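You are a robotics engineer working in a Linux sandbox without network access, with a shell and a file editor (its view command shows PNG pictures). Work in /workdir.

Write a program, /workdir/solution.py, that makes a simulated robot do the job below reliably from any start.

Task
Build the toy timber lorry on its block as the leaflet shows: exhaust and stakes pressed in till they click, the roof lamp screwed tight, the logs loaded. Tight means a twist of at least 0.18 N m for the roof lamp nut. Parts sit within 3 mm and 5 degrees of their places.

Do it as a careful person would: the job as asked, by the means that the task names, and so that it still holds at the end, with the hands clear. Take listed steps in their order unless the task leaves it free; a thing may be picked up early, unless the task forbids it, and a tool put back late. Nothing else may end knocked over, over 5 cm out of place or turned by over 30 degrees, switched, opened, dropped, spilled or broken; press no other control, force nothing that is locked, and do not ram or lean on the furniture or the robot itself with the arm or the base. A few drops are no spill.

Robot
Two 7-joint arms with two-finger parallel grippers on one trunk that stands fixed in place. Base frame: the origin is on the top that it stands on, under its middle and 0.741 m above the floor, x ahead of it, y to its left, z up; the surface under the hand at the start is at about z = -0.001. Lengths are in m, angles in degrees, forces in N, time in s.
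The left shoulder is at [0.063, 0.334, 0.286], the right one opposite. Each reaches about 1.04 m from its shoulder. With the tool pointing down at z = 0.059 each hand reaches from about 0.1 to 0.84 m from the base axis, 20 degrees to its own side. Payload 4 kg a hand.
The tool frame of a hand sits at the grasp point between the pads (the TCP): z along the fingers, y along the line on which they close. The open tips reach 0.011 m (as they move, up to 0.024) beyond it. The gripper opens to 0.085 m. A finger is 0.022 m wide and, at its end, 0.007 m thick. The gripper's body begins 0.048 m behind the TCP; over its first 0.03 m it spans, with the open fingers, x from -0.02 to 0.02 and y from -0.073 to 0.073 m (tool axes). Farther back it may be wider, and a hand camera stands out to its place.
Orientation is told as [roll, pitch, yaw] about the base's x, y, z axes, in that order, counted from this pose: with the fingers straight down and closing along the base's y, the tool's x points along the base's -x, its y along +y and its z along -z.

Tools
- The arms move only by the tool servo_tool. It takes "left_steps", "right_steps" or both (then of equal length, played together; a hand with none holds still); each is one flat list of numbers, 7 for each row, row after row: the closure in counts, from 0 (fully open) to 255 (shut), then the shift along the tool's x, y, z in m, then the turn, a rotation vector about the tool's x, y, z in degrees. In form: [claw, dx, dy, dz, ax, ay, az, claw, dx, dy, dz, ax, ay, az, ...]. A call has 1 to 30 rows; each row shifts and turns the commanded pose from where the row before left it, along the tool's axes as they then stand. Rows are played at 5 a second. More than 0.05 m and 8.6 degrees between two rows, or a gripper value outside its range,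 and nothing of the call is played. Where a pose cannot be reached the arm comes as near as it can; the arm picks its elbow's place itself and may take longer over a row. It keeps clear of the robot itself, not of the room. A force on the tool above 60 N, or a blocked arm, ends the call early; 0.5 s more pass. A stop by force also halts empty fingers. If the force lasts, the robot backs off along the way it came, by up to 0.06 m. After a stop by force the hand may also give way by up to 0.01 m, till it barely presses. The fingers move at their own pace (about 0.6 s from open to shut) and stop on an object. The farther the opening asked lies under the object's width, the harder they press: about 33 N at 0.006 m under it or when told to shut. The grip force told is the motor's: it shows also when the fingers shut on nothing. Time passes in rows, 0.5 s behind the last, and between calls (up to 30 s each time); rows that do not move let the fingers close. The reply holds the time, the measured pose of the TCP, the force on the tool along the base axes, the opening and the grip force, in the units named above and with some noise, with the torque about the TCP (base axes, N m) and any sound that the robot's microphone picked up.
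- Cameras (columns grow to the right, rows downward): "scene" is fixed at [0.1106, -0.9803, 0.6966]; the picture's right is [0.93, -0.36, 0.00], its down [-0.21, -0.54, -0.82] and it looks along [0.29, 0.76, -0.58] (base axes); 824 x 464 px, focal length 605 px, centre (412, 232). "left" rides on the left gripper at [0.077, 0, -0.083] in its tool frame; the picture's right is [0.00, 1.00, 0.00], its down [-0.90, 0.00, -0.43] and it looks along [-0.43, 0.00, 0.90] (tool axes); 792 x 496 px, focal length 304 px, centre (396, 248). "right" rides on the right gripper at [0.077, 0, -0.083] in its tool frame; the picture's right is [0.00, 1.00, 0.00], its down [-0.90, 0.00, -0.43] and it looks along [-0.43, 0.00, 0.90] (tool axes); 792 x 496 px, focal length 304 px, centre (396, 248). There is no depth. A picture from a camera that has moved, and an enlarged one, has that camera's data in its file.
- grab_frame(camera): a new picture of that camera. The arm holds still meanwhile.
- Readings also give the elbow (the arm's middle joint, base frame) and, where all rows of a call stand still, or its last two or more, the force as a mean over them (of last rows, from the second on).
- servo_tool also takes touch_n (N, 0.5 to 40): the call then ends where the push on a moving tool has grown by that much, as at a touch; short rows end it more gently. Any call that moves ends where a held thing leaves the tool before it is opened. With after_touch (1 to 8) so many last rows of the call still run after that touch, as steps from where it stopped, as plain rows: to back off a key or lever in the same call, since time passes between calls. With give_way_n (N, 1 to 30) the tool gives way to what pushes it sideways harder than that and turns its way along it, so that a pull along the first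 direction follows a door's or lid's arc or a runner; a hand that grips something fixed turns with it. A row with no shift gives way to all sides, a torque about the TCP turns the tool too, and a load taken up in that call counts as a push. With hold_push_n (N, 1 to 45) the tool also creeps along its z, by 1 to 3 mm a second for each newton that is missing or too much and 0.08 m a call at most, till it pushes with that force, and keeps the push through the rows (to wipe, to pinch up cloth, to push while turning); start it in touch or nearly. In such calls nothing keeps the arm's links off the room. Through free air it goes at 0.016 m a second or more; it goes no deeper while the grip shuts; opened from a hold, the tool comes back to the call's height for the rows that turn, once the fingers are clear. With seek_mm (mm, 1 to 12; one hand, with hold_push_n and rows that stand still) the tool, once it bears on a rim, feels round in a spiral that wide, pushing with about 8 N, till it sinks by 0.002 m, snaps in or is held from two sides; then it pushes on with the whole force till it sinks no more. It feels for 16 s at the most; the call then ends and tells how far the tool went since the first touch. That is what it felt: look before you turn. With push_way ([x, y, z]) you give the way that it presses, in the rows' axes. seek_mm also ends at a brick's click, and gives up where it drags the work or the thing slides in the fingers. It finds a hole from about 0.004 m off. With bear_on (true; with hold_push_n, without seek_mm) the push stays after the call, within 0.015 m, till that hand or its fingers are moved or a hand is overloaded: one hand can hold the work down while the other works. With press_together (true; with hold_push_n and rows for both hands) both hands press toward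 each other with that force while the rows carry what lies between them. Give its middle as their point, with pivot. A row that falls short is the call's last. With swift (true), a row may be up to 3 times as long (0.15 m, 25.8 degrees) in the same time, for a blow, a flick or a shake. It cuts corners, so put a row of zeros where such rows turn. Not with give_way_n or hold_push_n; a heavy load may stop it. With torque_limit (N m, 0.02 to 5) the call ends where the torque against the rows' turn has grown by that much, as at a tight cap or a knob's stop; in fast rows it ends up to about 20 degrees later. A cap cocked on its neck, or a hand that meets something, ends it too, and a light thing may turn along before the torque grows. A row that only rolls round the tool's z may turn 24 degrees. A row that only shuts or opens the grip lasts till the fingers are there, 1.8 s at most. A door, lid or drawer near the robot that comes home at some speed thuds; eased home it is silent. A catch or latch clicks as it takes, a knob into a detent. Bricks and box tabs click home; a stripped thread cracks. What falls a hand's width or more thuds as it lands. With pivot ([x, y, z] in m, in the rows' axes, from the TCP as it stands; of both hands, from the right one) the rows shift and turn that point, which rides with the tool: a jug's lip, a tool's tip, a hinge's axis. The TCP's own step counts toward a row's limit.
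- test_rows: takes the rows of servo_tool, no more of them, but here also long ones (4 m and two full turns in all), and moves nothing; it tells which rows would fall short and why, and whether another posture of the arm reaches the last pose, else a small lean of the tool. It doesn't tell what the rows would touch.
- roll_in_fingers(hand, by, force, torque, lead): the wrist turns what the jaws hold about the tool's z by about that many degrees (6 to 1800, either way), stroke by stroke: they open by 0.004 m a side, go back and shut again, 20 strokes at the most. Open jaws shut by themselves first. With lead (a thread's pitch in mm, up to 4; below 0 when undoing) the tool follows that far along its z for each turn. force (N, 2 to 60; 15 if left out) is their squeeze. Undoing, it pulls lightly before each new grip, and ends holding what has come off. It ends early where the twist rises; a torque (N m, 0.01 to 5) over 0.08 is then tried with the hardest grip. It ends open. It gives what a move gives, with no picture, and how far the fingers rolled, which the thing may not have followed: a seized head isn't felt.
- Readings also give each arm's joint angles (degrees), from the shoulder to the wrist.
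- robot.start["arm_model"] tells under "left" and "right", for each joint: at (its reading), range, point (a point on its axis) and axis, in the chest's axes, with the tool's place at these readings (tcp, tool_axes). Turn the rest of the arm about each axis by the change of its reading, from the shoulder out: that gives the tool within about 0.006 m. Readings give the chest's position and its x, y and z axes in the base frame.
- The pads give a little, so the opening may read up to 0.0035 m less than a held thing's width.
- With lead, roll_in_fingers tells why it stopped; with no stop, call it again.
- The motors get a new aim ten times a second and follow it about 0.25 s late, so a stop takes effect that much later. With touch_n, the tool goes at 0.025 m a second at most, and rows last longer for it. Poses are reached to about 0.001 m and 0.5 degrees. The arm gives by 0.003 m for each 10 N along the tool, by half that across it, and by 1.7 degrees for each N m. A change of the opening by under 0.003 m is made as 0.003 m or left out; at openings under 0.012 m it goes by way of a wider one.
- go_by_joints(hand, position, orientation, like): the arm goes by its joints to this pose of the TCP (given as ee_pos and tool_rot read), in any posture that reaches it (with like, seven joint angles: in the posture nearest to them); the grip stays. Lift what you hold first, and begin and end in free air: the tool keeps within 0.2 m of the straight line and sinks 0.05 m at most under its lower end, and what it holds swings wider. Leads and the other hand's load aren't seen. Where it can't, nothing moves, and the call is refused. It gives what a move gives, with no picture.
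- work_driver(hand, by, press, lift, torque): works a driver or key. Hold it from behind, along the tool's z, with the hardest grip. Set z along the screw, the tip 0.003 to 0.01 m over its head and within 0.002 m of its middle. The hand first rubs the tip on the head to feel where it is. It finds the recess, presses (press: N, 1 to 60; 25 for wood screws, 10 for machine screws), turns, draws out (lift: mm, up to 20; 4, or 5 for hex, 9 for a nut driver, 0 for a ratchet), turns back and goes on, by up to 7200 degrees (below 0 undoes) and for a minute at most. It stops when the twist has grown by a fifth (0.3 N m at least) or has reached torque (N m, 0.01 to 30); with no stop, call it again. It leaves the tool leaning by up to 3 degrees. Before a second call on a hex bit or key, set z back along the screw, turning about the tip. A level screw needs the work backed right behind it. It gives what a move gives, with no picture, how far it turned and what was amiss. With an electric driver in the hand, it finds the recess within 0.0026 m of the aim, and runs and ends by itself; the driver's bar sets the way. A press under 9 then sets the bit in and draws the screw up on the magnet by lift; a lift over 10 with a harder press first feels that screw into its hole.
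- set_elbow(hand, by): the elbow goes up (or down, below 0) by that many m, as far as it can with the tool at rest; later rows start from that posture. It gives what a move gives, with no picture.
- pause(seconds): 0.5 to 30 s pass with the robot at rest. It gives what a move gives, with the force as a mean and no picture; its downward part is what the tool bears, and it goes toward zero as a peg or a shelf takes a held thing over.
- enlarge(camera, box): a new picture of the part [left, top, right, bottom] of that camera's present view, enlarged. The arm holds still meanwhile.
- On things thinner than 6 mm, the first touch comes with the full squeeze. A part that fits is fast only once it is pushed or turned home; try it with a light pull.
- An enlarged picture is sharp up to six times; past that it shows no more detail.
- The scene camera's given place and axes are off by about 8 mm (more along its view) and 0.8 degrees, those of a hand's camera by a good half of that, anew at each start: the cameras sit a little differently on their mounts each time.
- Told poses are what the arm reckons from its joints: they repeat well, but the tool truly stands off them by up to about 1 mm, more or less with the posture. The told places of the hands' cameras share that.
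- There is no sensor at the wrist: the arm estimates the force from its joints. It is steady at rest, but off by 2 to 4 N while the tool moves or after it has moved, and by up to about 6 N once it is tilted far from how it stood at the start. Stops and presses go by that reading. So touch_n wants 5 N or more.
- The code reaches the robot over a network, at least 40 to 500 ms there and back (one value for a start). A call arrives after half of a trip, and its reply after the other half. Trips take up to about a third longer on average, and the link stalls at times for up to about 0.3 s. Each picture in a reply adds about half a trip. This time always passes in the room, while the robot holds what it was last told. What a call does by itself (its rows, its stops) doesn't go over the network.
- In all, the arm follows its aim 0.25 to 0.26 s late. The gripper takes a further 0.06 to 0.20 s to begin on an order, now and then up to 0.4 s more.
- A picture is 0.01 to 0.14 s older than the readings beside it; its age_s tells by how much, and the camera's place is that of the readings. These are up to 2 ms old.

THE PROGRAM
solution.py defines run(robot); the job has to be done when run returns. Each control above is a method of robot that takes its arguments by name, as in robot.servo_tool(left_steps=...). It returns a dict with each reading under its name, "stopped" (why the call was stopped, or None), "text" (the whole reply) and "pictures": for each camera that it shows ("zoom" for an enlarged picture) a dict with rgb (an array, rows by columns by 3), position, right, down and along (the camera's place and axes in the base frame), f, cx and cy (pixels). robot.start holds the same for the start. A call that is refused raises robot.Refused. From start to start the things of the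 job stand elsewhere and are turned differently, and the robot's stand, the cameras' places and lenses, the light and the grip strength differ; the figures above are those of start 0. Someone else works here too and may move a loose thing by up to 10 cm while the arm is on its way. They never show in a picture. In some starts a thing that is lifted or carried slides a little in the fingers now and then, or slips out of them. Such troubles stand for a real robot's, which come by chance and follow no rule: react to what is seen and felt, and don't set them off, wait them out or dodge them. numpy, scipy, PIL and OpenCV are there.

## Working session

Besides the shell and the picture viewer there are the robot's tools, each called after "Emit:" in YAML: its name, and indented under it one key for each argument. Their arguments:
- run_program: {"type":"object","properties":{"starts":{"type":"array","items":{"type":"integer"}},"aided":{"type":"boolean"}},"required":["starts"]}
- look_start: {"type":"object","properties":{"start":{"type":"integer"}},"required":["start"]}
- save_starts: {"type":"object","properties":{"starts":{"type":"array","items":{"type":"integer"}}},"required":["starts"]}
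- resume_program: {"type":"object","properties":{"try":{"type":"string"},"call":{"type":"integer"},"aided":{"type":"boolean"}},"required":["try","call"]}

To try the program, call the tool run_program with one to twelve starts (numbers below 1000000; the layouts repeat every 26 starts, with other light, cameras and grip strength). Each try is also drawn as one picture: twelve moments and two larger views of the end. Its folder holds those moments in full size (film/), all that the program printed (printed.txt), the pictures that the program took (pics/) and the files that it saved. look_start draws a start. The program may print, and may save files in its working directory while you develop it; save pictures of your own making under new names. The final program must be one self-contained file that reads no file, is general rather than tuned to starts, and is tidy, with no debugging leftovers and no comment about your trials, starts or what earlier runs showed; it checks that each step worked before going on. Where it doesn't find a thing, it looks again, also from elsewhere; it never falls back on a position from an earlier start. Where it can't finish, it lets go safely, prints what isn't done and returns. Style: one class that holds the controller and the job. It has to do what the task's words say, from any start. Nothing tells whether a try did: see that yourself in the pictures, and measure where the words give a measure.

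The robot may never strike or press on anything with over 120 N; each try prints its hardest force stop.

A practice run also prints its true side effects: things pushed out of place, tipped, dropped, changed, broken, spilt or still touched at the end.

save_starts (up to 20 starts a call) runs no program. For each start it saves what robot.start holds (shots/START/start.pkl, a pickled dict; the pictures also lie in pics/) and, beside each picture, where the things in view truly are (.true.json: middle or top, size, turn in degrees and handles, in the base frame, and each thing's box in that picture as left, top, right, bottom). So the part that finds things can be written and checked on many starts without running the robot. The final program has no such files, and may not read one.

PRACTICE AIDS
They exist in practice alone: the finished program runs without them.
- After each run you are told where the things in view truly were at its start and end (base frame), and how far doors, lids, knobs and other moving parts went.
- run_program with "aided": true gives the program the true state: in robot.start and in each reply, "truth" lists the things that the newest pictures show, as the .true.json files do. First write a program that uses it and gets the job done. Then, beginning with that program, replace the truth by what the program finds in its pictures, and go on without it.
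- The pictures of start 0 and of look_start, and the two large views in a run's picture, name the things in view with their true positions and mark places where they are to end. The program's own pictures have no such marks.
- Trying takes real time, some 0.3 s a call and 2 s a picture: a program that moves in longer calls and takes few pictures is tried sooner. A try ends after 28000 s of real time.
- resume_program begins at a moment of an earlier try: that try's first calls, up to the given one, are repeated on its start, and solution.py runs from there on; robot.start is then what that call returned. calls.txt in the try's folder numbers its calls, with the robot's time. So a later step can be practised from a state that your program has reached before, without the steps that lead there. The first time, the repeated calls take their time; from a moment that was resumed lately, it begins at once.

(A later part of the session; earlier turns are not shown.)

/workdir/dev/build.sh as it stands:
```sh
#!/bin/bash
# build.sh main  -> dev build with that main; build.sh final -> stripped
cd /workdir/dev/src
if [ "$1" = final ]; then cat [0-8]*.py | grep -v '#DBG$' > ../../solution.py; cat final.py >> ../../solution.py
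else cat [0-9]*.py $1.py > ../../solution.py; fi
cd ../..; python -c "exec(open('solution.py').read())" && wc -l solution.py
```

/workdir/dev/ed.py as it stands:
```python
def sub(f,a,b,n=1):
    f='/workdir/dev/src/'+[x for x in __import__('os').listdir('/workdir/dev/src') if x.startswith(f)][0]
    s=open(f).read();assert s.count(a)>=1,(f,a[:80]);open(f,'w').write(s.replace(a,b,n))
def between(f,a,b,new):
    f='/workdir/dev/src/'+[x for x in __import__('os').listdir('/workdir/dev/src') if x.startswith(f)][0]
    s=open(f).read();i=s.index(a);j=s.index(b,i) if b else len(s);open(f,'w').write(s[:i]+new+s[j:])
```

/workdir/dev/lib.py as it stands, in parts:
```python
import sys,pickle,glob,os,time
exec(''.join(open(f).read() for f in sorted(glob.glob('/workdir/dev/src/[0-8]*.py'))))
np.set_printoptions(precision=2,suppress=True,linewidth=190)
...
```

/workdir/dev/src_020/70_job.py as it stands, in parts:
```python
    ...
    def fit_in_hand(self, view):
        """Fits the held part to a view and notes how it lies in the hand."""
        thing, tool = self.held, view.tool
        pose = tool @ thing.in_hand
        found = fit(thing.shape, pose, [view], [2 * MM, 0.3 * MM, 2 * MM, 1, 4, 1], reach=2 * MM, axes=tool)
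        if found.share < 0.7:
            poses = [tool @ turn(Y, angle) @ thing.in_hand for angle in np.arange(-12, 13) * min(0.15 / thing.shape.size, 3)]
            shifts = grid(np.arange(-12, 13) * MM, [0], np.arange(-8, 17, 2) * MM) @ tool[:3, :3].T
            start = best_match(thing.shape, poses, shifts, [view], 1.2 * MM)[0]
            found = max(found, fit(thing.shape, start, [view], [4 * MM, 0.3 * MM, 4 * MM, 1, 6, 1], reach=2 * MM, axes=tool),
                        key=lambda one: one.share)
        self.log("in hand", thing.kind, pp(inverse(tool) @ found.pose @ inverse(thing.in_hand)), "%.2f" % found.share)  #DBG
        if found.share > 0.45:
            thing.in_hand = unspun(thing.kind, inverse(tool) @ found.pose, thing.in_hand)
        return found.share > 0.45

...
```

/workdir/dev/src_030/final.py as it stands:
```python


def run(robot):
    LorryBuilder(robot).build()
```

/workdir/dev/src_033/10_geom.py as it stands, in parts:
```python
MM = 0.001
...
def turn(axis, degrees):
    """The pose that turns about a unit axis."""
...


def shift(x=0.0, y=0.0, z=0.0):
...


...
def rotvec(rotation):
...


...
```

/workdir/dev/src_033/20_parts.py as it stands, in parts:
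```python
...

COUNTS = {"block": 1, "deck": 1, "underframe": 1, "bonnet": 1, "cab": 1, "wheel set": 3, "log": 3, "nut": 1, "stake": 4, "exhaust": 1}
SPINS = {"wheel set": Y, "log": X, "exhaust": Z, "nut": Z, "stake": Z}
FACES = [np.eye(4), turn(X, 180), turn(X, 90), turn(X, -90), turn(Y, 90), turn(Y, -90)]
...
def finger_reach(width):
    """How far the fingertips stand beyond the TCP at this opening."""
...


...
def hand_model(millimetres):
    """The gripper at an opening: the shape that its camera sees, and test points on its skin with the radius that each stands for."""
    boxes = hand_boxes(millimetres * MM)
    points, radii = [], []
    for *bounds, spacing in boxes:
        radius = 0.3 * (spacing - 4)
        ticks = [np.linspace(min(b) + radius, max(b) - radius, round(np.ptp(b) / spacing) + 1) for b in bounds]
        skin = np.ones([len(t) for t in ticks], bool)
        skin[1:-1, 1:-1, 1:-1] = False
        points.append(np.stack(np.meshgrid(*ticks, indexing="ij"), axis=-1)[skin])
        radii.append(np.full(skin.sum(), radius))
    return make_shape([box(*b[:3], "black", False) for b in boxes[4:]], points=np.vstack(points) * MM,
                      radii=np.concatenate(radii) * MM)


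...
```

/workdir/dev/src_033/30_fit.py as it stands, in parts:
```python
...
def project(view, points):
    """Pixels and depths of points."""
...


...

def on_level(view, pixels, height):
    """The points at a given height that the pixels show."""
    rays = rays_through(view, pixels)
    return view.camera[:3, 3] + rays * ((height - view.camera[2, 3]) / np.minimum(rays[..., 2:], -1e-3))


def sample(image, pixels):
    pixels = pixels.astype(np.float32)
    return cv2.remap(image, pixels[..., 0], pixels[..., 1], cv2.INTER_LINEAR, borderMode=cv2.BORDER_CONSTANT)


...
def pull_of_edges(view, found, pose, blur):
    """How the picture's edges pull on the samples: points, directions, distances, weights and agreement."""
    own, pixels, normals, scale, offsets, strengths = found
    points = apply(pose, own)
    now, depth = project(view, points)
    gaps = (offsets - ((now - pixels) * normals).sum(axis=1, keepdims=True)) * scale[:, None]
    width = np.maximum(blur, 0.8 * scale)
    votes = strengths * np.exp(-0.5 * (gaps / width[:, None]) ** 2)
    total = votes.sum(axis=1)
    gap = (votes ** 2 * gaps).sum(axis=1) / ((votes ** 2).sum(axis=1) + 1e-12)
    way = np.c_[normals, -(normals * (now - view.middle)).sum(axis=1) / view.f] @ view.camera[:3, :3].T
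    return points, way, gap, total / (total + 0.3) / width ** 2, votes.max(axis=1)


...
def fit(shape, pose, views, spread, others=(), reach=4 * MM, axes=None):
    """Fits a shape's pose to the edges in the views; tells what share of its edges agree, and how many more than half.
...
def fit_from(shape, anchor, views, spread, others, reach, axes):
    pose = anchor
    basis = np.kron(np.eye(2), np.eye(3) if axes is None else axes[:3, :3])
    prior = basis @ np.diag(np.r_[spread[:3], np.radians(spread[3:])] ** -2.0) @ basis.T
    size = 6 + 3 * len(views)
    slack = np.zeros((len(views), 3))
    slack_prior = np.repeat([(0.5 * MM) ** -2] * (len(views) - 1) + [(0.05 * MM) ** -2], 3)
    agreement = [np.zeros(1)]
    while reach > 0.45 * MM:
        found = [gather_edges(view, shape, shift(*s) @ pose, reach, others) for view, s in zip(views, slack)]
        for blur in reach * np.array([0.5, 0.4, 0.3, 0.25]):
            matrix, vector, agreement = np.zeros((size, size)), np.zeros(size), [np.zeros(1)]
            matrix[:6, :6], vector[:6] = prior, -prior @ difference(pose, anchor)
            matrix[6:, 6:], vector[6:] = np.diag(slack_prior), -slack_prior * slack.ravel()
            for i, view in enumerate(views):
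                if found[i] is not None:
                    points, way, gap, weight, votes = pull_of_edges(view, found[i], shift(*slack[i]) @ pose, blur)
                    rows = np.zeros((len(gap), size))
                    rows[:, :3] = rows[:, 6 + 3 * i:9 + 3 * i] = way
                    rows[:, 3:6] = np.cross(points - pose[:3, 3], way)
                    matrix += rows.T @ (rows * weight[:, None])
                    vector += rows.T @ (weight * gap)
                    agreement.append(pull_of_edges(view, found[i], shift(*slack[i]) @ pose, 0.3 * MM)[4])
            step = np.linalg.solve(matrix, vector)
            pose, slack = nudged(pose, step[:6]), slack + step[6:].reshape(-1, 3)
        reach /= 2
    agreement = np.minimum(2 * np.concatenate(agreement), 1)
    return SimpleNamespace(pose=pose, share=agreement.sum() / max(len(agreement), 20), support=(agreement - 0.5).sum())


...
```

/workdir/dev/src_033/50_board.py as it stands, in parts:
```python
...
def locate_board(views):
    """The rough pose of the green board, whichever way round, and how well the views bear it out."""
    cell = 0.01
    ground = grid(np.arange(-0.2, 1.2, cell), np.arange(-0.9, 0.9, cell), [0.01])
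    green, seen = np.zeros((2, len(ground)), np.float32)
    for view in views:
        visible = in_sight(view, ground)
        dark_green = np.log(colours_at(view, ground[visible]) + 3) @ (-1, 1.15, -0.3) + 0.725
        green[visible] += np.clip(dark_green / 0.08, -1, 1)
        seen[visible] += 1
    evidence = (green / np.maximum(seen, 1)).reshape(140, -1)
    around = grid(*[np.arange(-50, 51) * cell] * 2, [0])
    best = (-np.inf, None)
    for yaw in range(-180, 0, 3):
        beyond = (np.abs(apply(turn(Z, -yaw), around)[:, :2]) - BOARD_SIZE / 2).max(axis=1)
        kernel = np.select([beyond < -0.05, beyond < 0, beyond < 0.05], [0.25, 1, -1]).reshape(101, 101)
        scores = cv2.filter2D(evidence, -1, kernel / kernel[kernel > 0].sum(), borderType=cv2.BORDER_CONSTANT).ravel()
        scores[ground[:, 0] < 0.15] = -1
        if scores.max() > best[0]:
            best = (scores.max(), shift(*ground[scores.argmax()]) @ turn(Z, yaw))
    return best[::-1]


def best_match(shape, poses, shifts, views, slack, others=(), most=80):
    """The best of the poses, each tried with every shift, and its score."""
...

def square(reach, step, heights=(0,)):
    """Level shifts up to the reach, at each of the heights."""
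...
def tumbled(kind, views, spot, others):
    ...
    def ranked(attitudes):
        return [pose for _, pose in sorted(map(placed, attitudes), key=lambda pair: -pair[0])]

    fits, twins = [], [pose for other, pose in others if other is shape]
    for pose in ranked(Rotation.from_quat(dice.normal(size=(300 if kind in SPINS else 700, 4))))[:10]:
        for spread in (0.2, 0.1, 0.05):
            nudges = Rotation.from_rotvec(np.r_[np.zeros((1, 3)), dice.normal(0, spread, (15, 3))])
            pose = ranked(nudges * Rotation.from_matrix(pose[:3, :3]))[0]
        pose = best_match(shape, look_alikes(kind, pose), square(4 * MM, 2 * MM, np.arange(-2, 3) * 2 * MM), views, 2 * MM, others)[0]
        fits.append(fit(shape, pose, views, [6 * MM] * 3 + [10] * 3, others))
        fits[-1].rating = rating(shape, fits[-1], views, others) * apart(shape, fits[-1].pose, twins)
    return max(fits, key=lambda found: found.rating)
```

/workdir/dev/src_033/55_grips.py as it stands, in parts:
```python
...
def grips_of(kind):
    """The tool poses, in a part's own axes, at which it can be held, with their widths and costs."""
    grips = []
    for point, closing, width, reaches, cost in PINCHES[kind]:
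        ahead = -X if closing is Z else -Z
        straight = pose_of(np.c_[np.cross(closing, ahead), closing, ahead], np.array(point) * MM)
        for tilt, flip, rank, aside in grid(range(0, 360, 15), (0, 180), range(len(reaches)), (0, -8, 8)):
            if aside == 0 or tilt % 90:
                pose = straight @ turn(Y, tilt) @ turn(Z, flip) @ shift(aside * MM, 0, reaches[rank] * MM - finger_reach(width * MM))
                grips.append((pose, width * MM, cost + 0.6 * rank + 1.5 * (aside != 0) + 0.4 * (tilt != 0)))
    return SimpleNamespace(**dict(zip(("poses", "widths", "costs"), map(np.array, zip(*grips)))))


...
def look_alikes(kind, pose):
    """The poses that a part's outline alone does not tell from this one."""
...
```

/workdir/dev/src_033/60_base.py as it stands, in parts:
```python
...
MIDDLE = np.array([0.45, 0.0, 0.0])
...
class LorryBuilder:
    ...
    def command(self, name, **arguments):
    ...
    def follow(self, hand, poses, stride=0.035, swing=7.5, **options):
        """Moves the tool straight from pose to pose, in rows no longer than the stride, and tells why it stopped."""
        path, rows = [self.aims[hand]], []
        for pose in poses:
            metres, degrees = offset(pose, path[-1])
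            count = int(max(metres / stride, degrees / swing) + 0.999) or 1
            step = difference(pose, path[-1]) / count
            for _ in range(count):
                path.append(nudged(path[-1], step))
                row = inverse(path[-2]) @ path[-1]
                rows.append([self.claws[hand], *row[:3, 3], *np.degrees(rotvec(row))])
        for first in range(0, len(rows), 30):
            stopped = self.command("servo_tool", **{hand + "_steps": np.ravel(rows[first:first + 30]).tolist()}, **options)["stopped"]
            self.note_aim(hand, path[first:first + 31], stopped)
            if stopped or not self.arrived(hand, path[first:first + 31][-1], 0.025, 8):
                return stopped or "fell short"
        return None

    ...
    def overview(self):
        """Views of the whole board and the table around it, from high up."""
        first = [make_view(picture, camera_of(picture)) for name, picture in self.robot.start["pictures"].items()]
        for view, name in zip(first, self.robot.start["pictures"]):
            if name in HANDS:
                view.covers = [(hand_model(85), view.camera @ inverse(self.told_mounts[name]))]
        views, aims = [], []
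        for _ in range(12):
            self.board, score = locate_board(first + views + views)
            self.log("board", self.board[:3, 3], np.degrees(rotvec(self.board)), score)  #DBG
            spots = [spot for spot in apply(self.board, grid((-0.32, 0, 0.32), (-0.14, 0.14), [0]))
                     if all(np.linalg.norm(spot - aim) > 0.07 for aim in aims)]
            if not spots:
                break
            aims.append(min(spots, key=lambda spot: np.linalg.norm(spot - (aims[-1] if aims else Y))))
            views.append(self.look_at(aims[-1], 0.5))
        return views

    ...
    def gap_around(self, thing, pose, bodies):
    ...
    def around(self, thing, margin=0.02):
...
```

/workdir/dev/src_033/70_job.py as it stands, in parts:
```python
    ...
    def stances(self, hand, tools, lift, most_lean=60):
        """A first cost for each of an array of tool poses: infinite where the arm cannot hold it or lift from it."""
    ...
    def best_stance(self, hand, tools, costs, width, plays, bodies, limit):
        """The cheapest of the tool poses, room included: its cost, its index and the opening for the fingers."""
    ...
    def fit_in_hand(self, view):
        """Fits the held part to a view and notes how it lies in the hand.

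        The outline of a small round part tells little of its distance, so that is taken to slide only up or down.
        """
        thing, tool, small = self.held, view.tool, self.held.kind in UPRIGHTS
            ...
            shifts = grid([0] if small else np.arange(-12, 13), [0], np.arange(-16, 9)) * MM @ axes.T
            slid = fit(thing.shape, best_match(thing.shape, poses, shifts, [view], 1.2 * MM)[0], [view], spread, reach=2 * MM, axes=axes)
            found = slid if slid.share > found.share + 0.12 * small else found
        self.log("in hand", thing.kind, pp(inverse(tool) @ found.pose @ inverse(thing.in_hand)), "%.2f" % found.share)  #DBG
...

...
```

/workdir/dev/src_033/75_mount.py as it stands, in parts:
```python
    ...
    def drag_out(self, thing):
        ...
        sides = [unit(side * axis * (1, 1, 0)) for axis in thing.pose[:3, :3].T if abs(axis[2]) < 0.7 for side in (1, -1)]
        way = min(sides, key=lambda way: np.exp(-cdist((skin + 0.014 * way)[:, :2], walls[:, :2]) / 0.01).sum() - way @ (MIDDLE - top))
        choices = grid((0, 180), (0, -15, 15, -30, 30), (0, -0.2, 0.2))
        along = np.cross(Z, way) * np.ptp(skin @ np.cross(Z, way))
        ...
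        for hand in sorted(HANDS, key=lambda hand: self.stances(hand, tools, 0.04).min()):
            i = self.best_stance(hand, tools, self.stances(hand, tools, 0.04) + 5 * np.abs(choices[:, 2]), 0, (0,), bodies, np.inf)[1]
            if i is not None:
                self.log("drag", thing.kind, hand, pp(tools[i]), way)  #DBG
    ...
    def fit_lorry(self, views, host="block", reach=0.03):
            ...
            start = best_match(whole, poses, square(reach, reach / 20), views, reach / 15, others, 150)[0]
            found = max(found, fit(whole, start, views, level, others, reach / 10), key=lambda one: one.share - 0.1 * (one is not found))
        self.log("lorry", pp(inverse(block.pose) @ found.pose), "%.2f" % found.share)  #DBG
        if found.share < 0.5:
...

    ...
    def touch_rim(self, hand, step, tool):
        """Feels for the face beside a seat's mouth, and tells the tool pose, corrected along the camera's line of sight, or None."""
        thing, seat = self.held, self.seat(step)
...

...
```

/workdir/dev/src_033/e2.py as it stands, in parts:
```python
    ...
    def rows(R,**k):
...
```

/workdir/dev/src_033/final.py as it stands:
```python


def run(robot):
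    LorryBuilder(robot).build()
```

```bash
cd /workdir/dev; cat > /tmp/e1.py <<'E'
from ed import *
import glob
def any_sub(a,b):
    hits=[f for f in glob.glob('/workdir/dev/src/[0-8]*.py') if a in open(f).read()]
    assert len(hits)==1,(a,hits)
    s=open(hits[0]).read(); assert s.count(a)==1,a
    open(hits[0],'w').write(s.replace(a,b))
between('30','def on_level(','def sample(','')
any_sub('''COUNTS = {"block": 1, "deck": 1, "underframe": 1, "bonnet": 1, "cab": 1, "wheel set": 3, "log": 3, "nut": 1, "stake": 4, "exhaust": 1}''',
'''COUNTS = {"block": 1, "deck": 1, "underframe": 1, "bonnet": 1, "cab": 1,
          "wheel set": 3, "log": 3, "nut": 1, "stake": 4, "exhaust": 1}''')
any_sub('''"""The gripper at an opening: the shape that its camera sees, and test points on its skin with the radius that each stands for."""''',
'''"""The gripper at an opening: the shape that its camera sees, and test balls that cover its skin."""''')
any_sub('''        pose = best_match(shape, look_alikes(kind, pose), square(4 * MM, 2 * MM, np.arange(-2, 3) * 2 * MM), views, 2 * MM, others)[0]
''','''        shifts = square(4 * MM, 2 * MM, np.arange(-2, 3) * 2 * MM)
        pose = best_match(shape, look_alikes(kind, pose), shifts, views, 2 * MM, others)[0]
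''')
any_sub('''                pose = straight @ turn(Y, tilt) @ turn(Z, flip) @ shift(aside * MM, 0, reaches[rank] * MM - finger_reach(width * MM))
''','''                deep = reaches[rank] * MM - finger_reach(width * MM)
                pose = straight @ turn(Y, tilt) @ turn(Z, flip) @ shift(aside * MM, 0, deep)
''')
any_sub('''            stopped = self.command("servo_tool", **{hand + "_steps": np.ravel(rows[first:first + 30]).tolist()}, **options)["stopped"]
''','''            steps = {hand + "_steps": np.ravel(rows[first:first + 30]).tolist()}
            stopped = self.command("servo_tool", **steps, **options)["stopped"]
''')
any_sub('''            slid = fit(thing.shape, best_match(thing.shape, poses, shifts, [view], 1.2 * MM)[0], [view], spread, reach=2 * MM, axes=axes)
''','''            start = best_match(thing.shape, poses, shifts, [view], 1.2 * MM)[0]
            slid = fit(thing.shape, start, [view], spread, reach=2 * MM, axes=axes)
''')
any_sub('''        way = min(sides, key=lambda way: np.exp(-cdist((skin + 0.014 * way)[:, :2], walls[:, :2]) / 0.01).sum() - way @ (MIDDLE - top))
''','''        hemmed = [np.exp(-cdist((skin + 0.014 * way)[:, :2], walls[:, :2]) / 0.01).sum() for way in sides]
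        way = sides[np.argmin(hemmed - sides @ (MIDDLE - top))]
''')
any_sub('''            i = self.best_stance(hand, tools, self.stances(hand, tools, 0.04) + 5 * np.abs(choices[:, 2]), 0, (0,), bodies, np.inf)[1]
''','''            costs = self.stances(hand, tools, 0.04) + 5 * np.abs(choices[:, 2])
            _, i, _ = self.best_stance(hand, tools, costs, 0, (0,), bodies, np.inf)
''')
any_sub('''            found = max(found, fit(whole, start, views, level, others, reach / 10), key=lambda one: one.share - 0.1 * (one is not found))
''','''            elsewhere = fit(whole, start, views, level, others, reach / 10)
            found = elsewhere if elsewhere.share > found.share + 0.1 else found
''')
any_sub('''"""Feels for the face beside a seat's mouth, and tells the tool pose, corrected along the camera's line of sight, or None."""''',
'''"""Feels for the face beside a seat's mouth; tells the tool pose, corrected along the line of sight, or None."""''')
any_sub('''    now, depth = project(view, points)
    gaps''','''    now = project(view, points)[0]
    gaps''')
any_sub('points, way, gap, weight, votes = pull_of_edges','points, way, gap, weight, _ = pull_of_edges')
any_sub('self.board, score = locate_board(first + views + views)','self.board = locate_board(first + views + views)')
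any_sub('np.degrees(rotvec(self.board)), score)','np.degrees(rotvec(self.board)))')
any_sub('"""The rough pose of the green board, whichever way round, and how well the views bear it out."""','"""The rough pose of the green board, whichever way round."""')
any_sub('    return best[::-1]\n','    return best[1]\n')
E
PYTHONPATH=. python /tmp/e1.py; grep -n "self.gap_around\|self.around(" src/*.py | wc -l; grep -n "def gap_around" -B2 -A4 src/*.py; grep -n "def around" -A3 src/*.py;  grep -n "\baround\b" src/*.py | grep -v "self.around"
```

```text
10
src/60_base.py-398-        return shift(*sight / max(sight[2], 0.5) * (ground - body[:, 2].min())) @ pose
src/60_base.py-399-
src/60_base.py:400:    def gap_around(self, thing, pose, bodies):
src/60_base.py-401-        skin = apply(pose, skin_of(thing.kind))
src/60_base.py-402-        return clearance(skin, np.zeros(len(skin)), bodies)
src/60_base.py-403-
src/60_base.py-404-    def afloat(self, thing, pose):
src/60_base.py:442:    def around(self, thing, margin=0.02):
src/60_base.py-443-        return apply(thing.pose, corners(thing.shape.low - margin, thing.shape.high + margin))
src/60_base.py-444-
src/60_base.py-445-    def lose(self, thing, near):
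src/50_board.py:16:    around = grid(*[np.arange(-50, 51) * cell] * 2, [0])
src/50_board.py:19:        beyond = (np.abs(apply(turn(Z, -yaw), around)[:, :2]) - BOARD_SIZE / 2).max(axis=1)
src/50_board.py:261:    """The best fit of a part that may lean any way on the things around a spot.
src/60_base.py:282:        """Views of the whole board and the table around it, from high up."""
src/60_base.py:328:    def ground(self, around, cell=3 * MM):
src/60_base.py:330:        xs, ys = (np.arange(low, high, cell) for low, high in zip(around.min(axis=0)[:2], around.max(axis=0)))
src/60_base.py:370:        """Looks for a missing part: about the given point from several sides first, then farther and farther around it."""
src/60_base.py:442:    def around(self, thing, margin=0.02):
src/75_mount.py:231:        around = [np.sqrt(k) * 0.6 * MM * turn(Z, 137.5 * k)[:3, 0] for k in range(count)]
src/75_mount.py:232:        asides, lowest, start = list(around), np.inf, step.depth + 3 * MM
src/75_mount.py:240:                tool, asides, lowest = aside, list(around), height
```

```bash
cd /workdir/dev; cat > /tmp/e2.py <<'E'
from ed import *
sub('60','    def gap_around(self, thing, pose, bodies):','    @staticmethod\n    def gap_around(thing, pose, bodies):')
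sub('60','    def around(self, thing, margin=0.02):','    @staticmethod\n    def around(thing, margin=0.02):')
E
PYTHONPATH=. python /tmp/e2.py; grep -n "ValueError" -B10 -A6 src/[0-8]*.py; cat src/90_dev.py | head -80; cat src/main.py; grep -n '#DBG' src/[0-8]*.py | cut -c1-200
```

```text
src/75_mount.py-389-
src/75_mount.py-390-    def persist(self, action, done, tries):
src/75_mount.py-391-        """Repeats an action, with the hands emptied first, until it is done."""
src/75_mount.py-392-        for _ in range(tries):
src/75_mount.py-393-            if done():
src/75_mount.py-394-                break
src/75_mount.py-395-            try:
src/75_mount.py-396-                if self.held:
src/75_mount.py-397-                    self.put_down()
src/75_mount.py-398-                action()
src/75_mount.py:399:            except (Trouble, ValueError) as trouble:
src/75_mount.py-400-                self.log("TROUBLE", trouble, "" if isinstance(trouble, Trouble) else __import__("traceback").format_exc())  #DBG
src/75_mount.py-401-                self.trouble = str(trouble)
src/75_mount.py-402-        return done()
src/75_mount.py-403-
src/75_mount.py-404-    def get_ready(self):
src/75_mount.py-405-        """Sets up the cameras and finds the block and the parts."""

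import pickle,time
np.set_printoptions(precision=3,suppress=True,linewidth=200)
def pp(T): return '(%s | %s)'%(' '.join('%.1f'%x for x in T[:3,3]*1e3),' '.join('%.1f'%x for x in Rotation.from_matrix(T[:3,:3]).as_euler('xyz',degrees=True)))
import warnings;warnings.filterwarnings('ignore',message='Gimbal')
NAMES={'building block':'block','lorry underframe':'underframe','lorry wheel set':'wheel set','lorry deck':'deck','lorry bonnet':'bonnet','lorry cab':'cab','roof lamp nut':'nut','exhaust stack':'exhaust','yellow log stake':'stake','toy log':'log'}
class Dev(LorryBuilder):
    def __init__(s,robot):
        s.logf=open('log.txt','w');s.nview=0;s.ncall=0;s.truth={};s.t0=time.time()
        super().__init__(robot);s.note_truth(robot.start)
    def log(s,*a): print('[%d %.0fs c%.0f]'%(s.ncall,s.reading['clock'],time.process_time()),*a,file=s.logf,flush=True)
    def note_truth(s,r):
        for t in r.get('truth') or []:
            s.truth[(t['name'],tuple(t['centre']))]=t
        if r.get('truth'): s.lasttruth=r['truth']
    def log_call(s,name,args,reply):
        s.ncall+=1;s.note_truth(reply)
        extra=reply['text'].split('clock')[0].strip()
        if 'heard' in reply['text']: s.log('  HEARD',[r for r in reply['text'].splitlines() if 'heard' in r])
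        if name not in('enlarge','grab_frame') and (reply.get('stopped') or len(extra)>60) and 'as much as was asked' not in extra: s.log('  >',name,'|',str(reply.get('stopped') or extra)[:200].replace('the force on the tool changed by as much as was asked; the commanded pose now lies on the row\'s line, as far along as the tool got','TOUCH').split('; the commanded')[0])
    def save(s,name,picture,**k):
        cv2.imwrite(name+'.png',picture['rgb'][:,:,::-1])
        pickle.dump(dict(pic={a:b for a,b in picture.items() if a!='rgb'},read={a:b for a,b in s.reading.items() if a not in('pictures','text','arm_model')},truth=getattr(s,'lasttruth',None),**k),open(name+'.pkl','wb'))
    def log_view(s,hand,picture,view):
        view.n=s.nview;s.save('v%03d'%s.nview,picture,camera=view.camera,tool=view.tool,hand=hand,width=s.width(hand));s.nview+=1
    def log_pads(s,hand,picture): s.save('pads_%s%d'%(hand,s.ncall),picture,hand=hand)
    def error(s,thing,pose=None):
        pose=thing.pose if pose is None else pose;c=apply(pose,thing.shape.centre)
        T=[t for t in s.truth.values() if NAMES.get(t['name'])==thing.kind]
        if not T: return ''
        t=min(T,key=lambda t:np.linalg.norm(c-t['centre']))
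        return 'err %s yaw %.0f tilt %s'%(((c-t['centre'])*1e3).round(1),(np.degrees(np.arctan2(pose[1,0],pose[0,0]))-t['yaw'])%360-180,t['tilt'])

def run(robot):
    b=Dev(robot)
    try: b.build()
    except Exception:
        import traceback;b.log(traceback.format_exc());print('CRASH')
    finally: pickle.dump(list(b.truth.values()),open('truth.pkl','wb'))
src/60_base.py:47:        self.log_call(name, arguments, reply)  #DBG
src/60_base.py:180:            self.log("fly by joints", hand, pp(self.tool(hand)), pp(goal), self.joints(hand), posture(self.arms[hand], goal))  #DBG
src/60_base.py:222:        self.log_view(hand, picture, view)  #DBG
src/60_base.py:233:        self.log_pads(hand, picture)  #DBG
src/60_base.py:240:        self.log("pads", hand, difference(best.pose, np.eye(4)) * ([1e3] * 3 + [57.3] * 3), best.share, scores.max())  #DBG
src/60_base.py:290:            self.log("board", self.board[:3, 3], np.degrees(rotvec(self.board)))  #DBG
src/60_base.py:304:        self.log("board", pp(board.pose), board.share, "leaflet", pp(inverse(board.pose) @ leaflet.pose), leaflet.share)  #DBG
src/60_base.py:351:        self.log("found", kind, pp(pose), sure, self.error(thing))  #DBG
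src/60_base.py:430:        self.log("refit", kind, pp(best.pose), "share %.2f new %.2f rating %.2f" % (best.share, newest.share, rating(shape, best, views, others)), [(round(f.support), round(f.misfit
src/70_job.py:67:        self.log("plan", thing.kind, *([best.hand, "%.1f" % best.cost, "grip", pp(best.grip), "pick", pp(best.tool), "put", pp(best.goal @ best.grip), round(best.opening / MM)] if bes
src/70_job.py:182:            self.log("  short", pp(inverse(plan.tool) @ self.tool(hand)))  #DBG
src/70_job.py:185:            self.log("  short", pp(inverse(plan.tool) @ self.tool(hand)))  #DBG
src/70_job.py:189:        self.log("gripped", thing.kind, "width %.1f of %.1f" % (self.width(hand) / MM, plan.width / MM), "off", pp(inverse(plan.tool) @ self.tool(hand)), self.reading[hand + "_grip_f
src/70_job.py:222:            self.log("DROPPED", thing.kind, near)  #DBG
src/70_job.py:244:        self.log("in hand", thing.kind, pp(inverse(tool) @ found.pose @ inverse(thing.in_hand)), "%.2f" % found.share)  #DBG
src/75_mount.py:21:        self.log("  down", pp(inverse(tool) @ self.tool(hand)), self.reading[hand + "_contact_force"])  #DBG
src/75_mount.py:39:            self.log("put down at", pp(goal), "tool", pp(tools[i]))  #DBG
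src/75_mount.py:107:                self.log("drag", thing.kind, hand, pp(tools[i]), way)  #DBG
src/75_mount.py:160:        self.log("lorry", pp(inverse(block.pose) @ found.pose), "%.2f" % found.share)  #DBG
src/75_mount.py:170:            self.log("host", host.kind, pp(inverse(block.pose) @ host.pose))  #DBG
src/75_mount.py:225:        self.log("  walls", np.array(ends) / MM)  #DBG
src/75_mount.py:255:        self.log("  rim error %.1f" % (error / MM))  #DBG
src/75_mount.py:265:            self.log("  trim %.1f" % (error / MM))  #DBG
src/75_mount.py:292:            self.log("  push", beyond, pp(inverse(tool) @ self.tool(hand)), self.reading[hand + "_contact_force"], self.heard)  #DBG
src/75_mount.py:310:                    self.log("  press", force, pp(inverse(tools[i]) @ self.tool(hand)), self.reading[hand + "_contact_force"], self.heard)  #DBG
src/75_mount.py:319:            self.log("ROLL", pp(inverse(start) @ self.tool(hand)), self.width(hand), reply.get("fingers rolled"))  #DBG
src/75_mount.py:336:        self.log("SITS", thing.kind, pp(inverse(seat) @ pose), "%.2f" % found.share)  #DBG
src/75_mount.py:400:                self.log("TROUBLE", trouble, "" if isinstance(trouble, Trouble) else __import__("traceback").format_exc())  #DBG
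src/75_mount.py:418:                self.log("=== STEP", step.kind, step.place)  #DBG
src/75_mount.py:423:        if self.steps[-1].part:  #DBG
src/75_mount.py:424:            views = self.lorry_views(0.28); self.fit_lorry(views); [self.sits(step, step.part, views) for step in self.steps]; [self.park(hand) for hand in HANDS]  #DBG
```

```bash
cd /workdir/dev; PYTHONPATH=. python -c "
from ed import *
sub('75','except (Trouble, ValueError) as trouble:','except (Trouble, ValueError, IndexError, cv2.error) as trouble:')
"; ./build.sh final; python scan.py; cp ../solution.py final_034.py
```

```text
2148 solution.py
unused def __init__
attrs never read set()
long []
['def footprint(shape, pose, cell):', '        inside = footprint(shape, turn(Z, yaw) @ rest, cell)', '            least = cv2.erode(room, footprint(thing.shape, rest, cell), borderType=cv2.BORDER_CONSTANT, borderValue=0).ravel()', '        print("Not done: " + ", ".join(undone) if undone else "The lorry is built and loaded.")']
```

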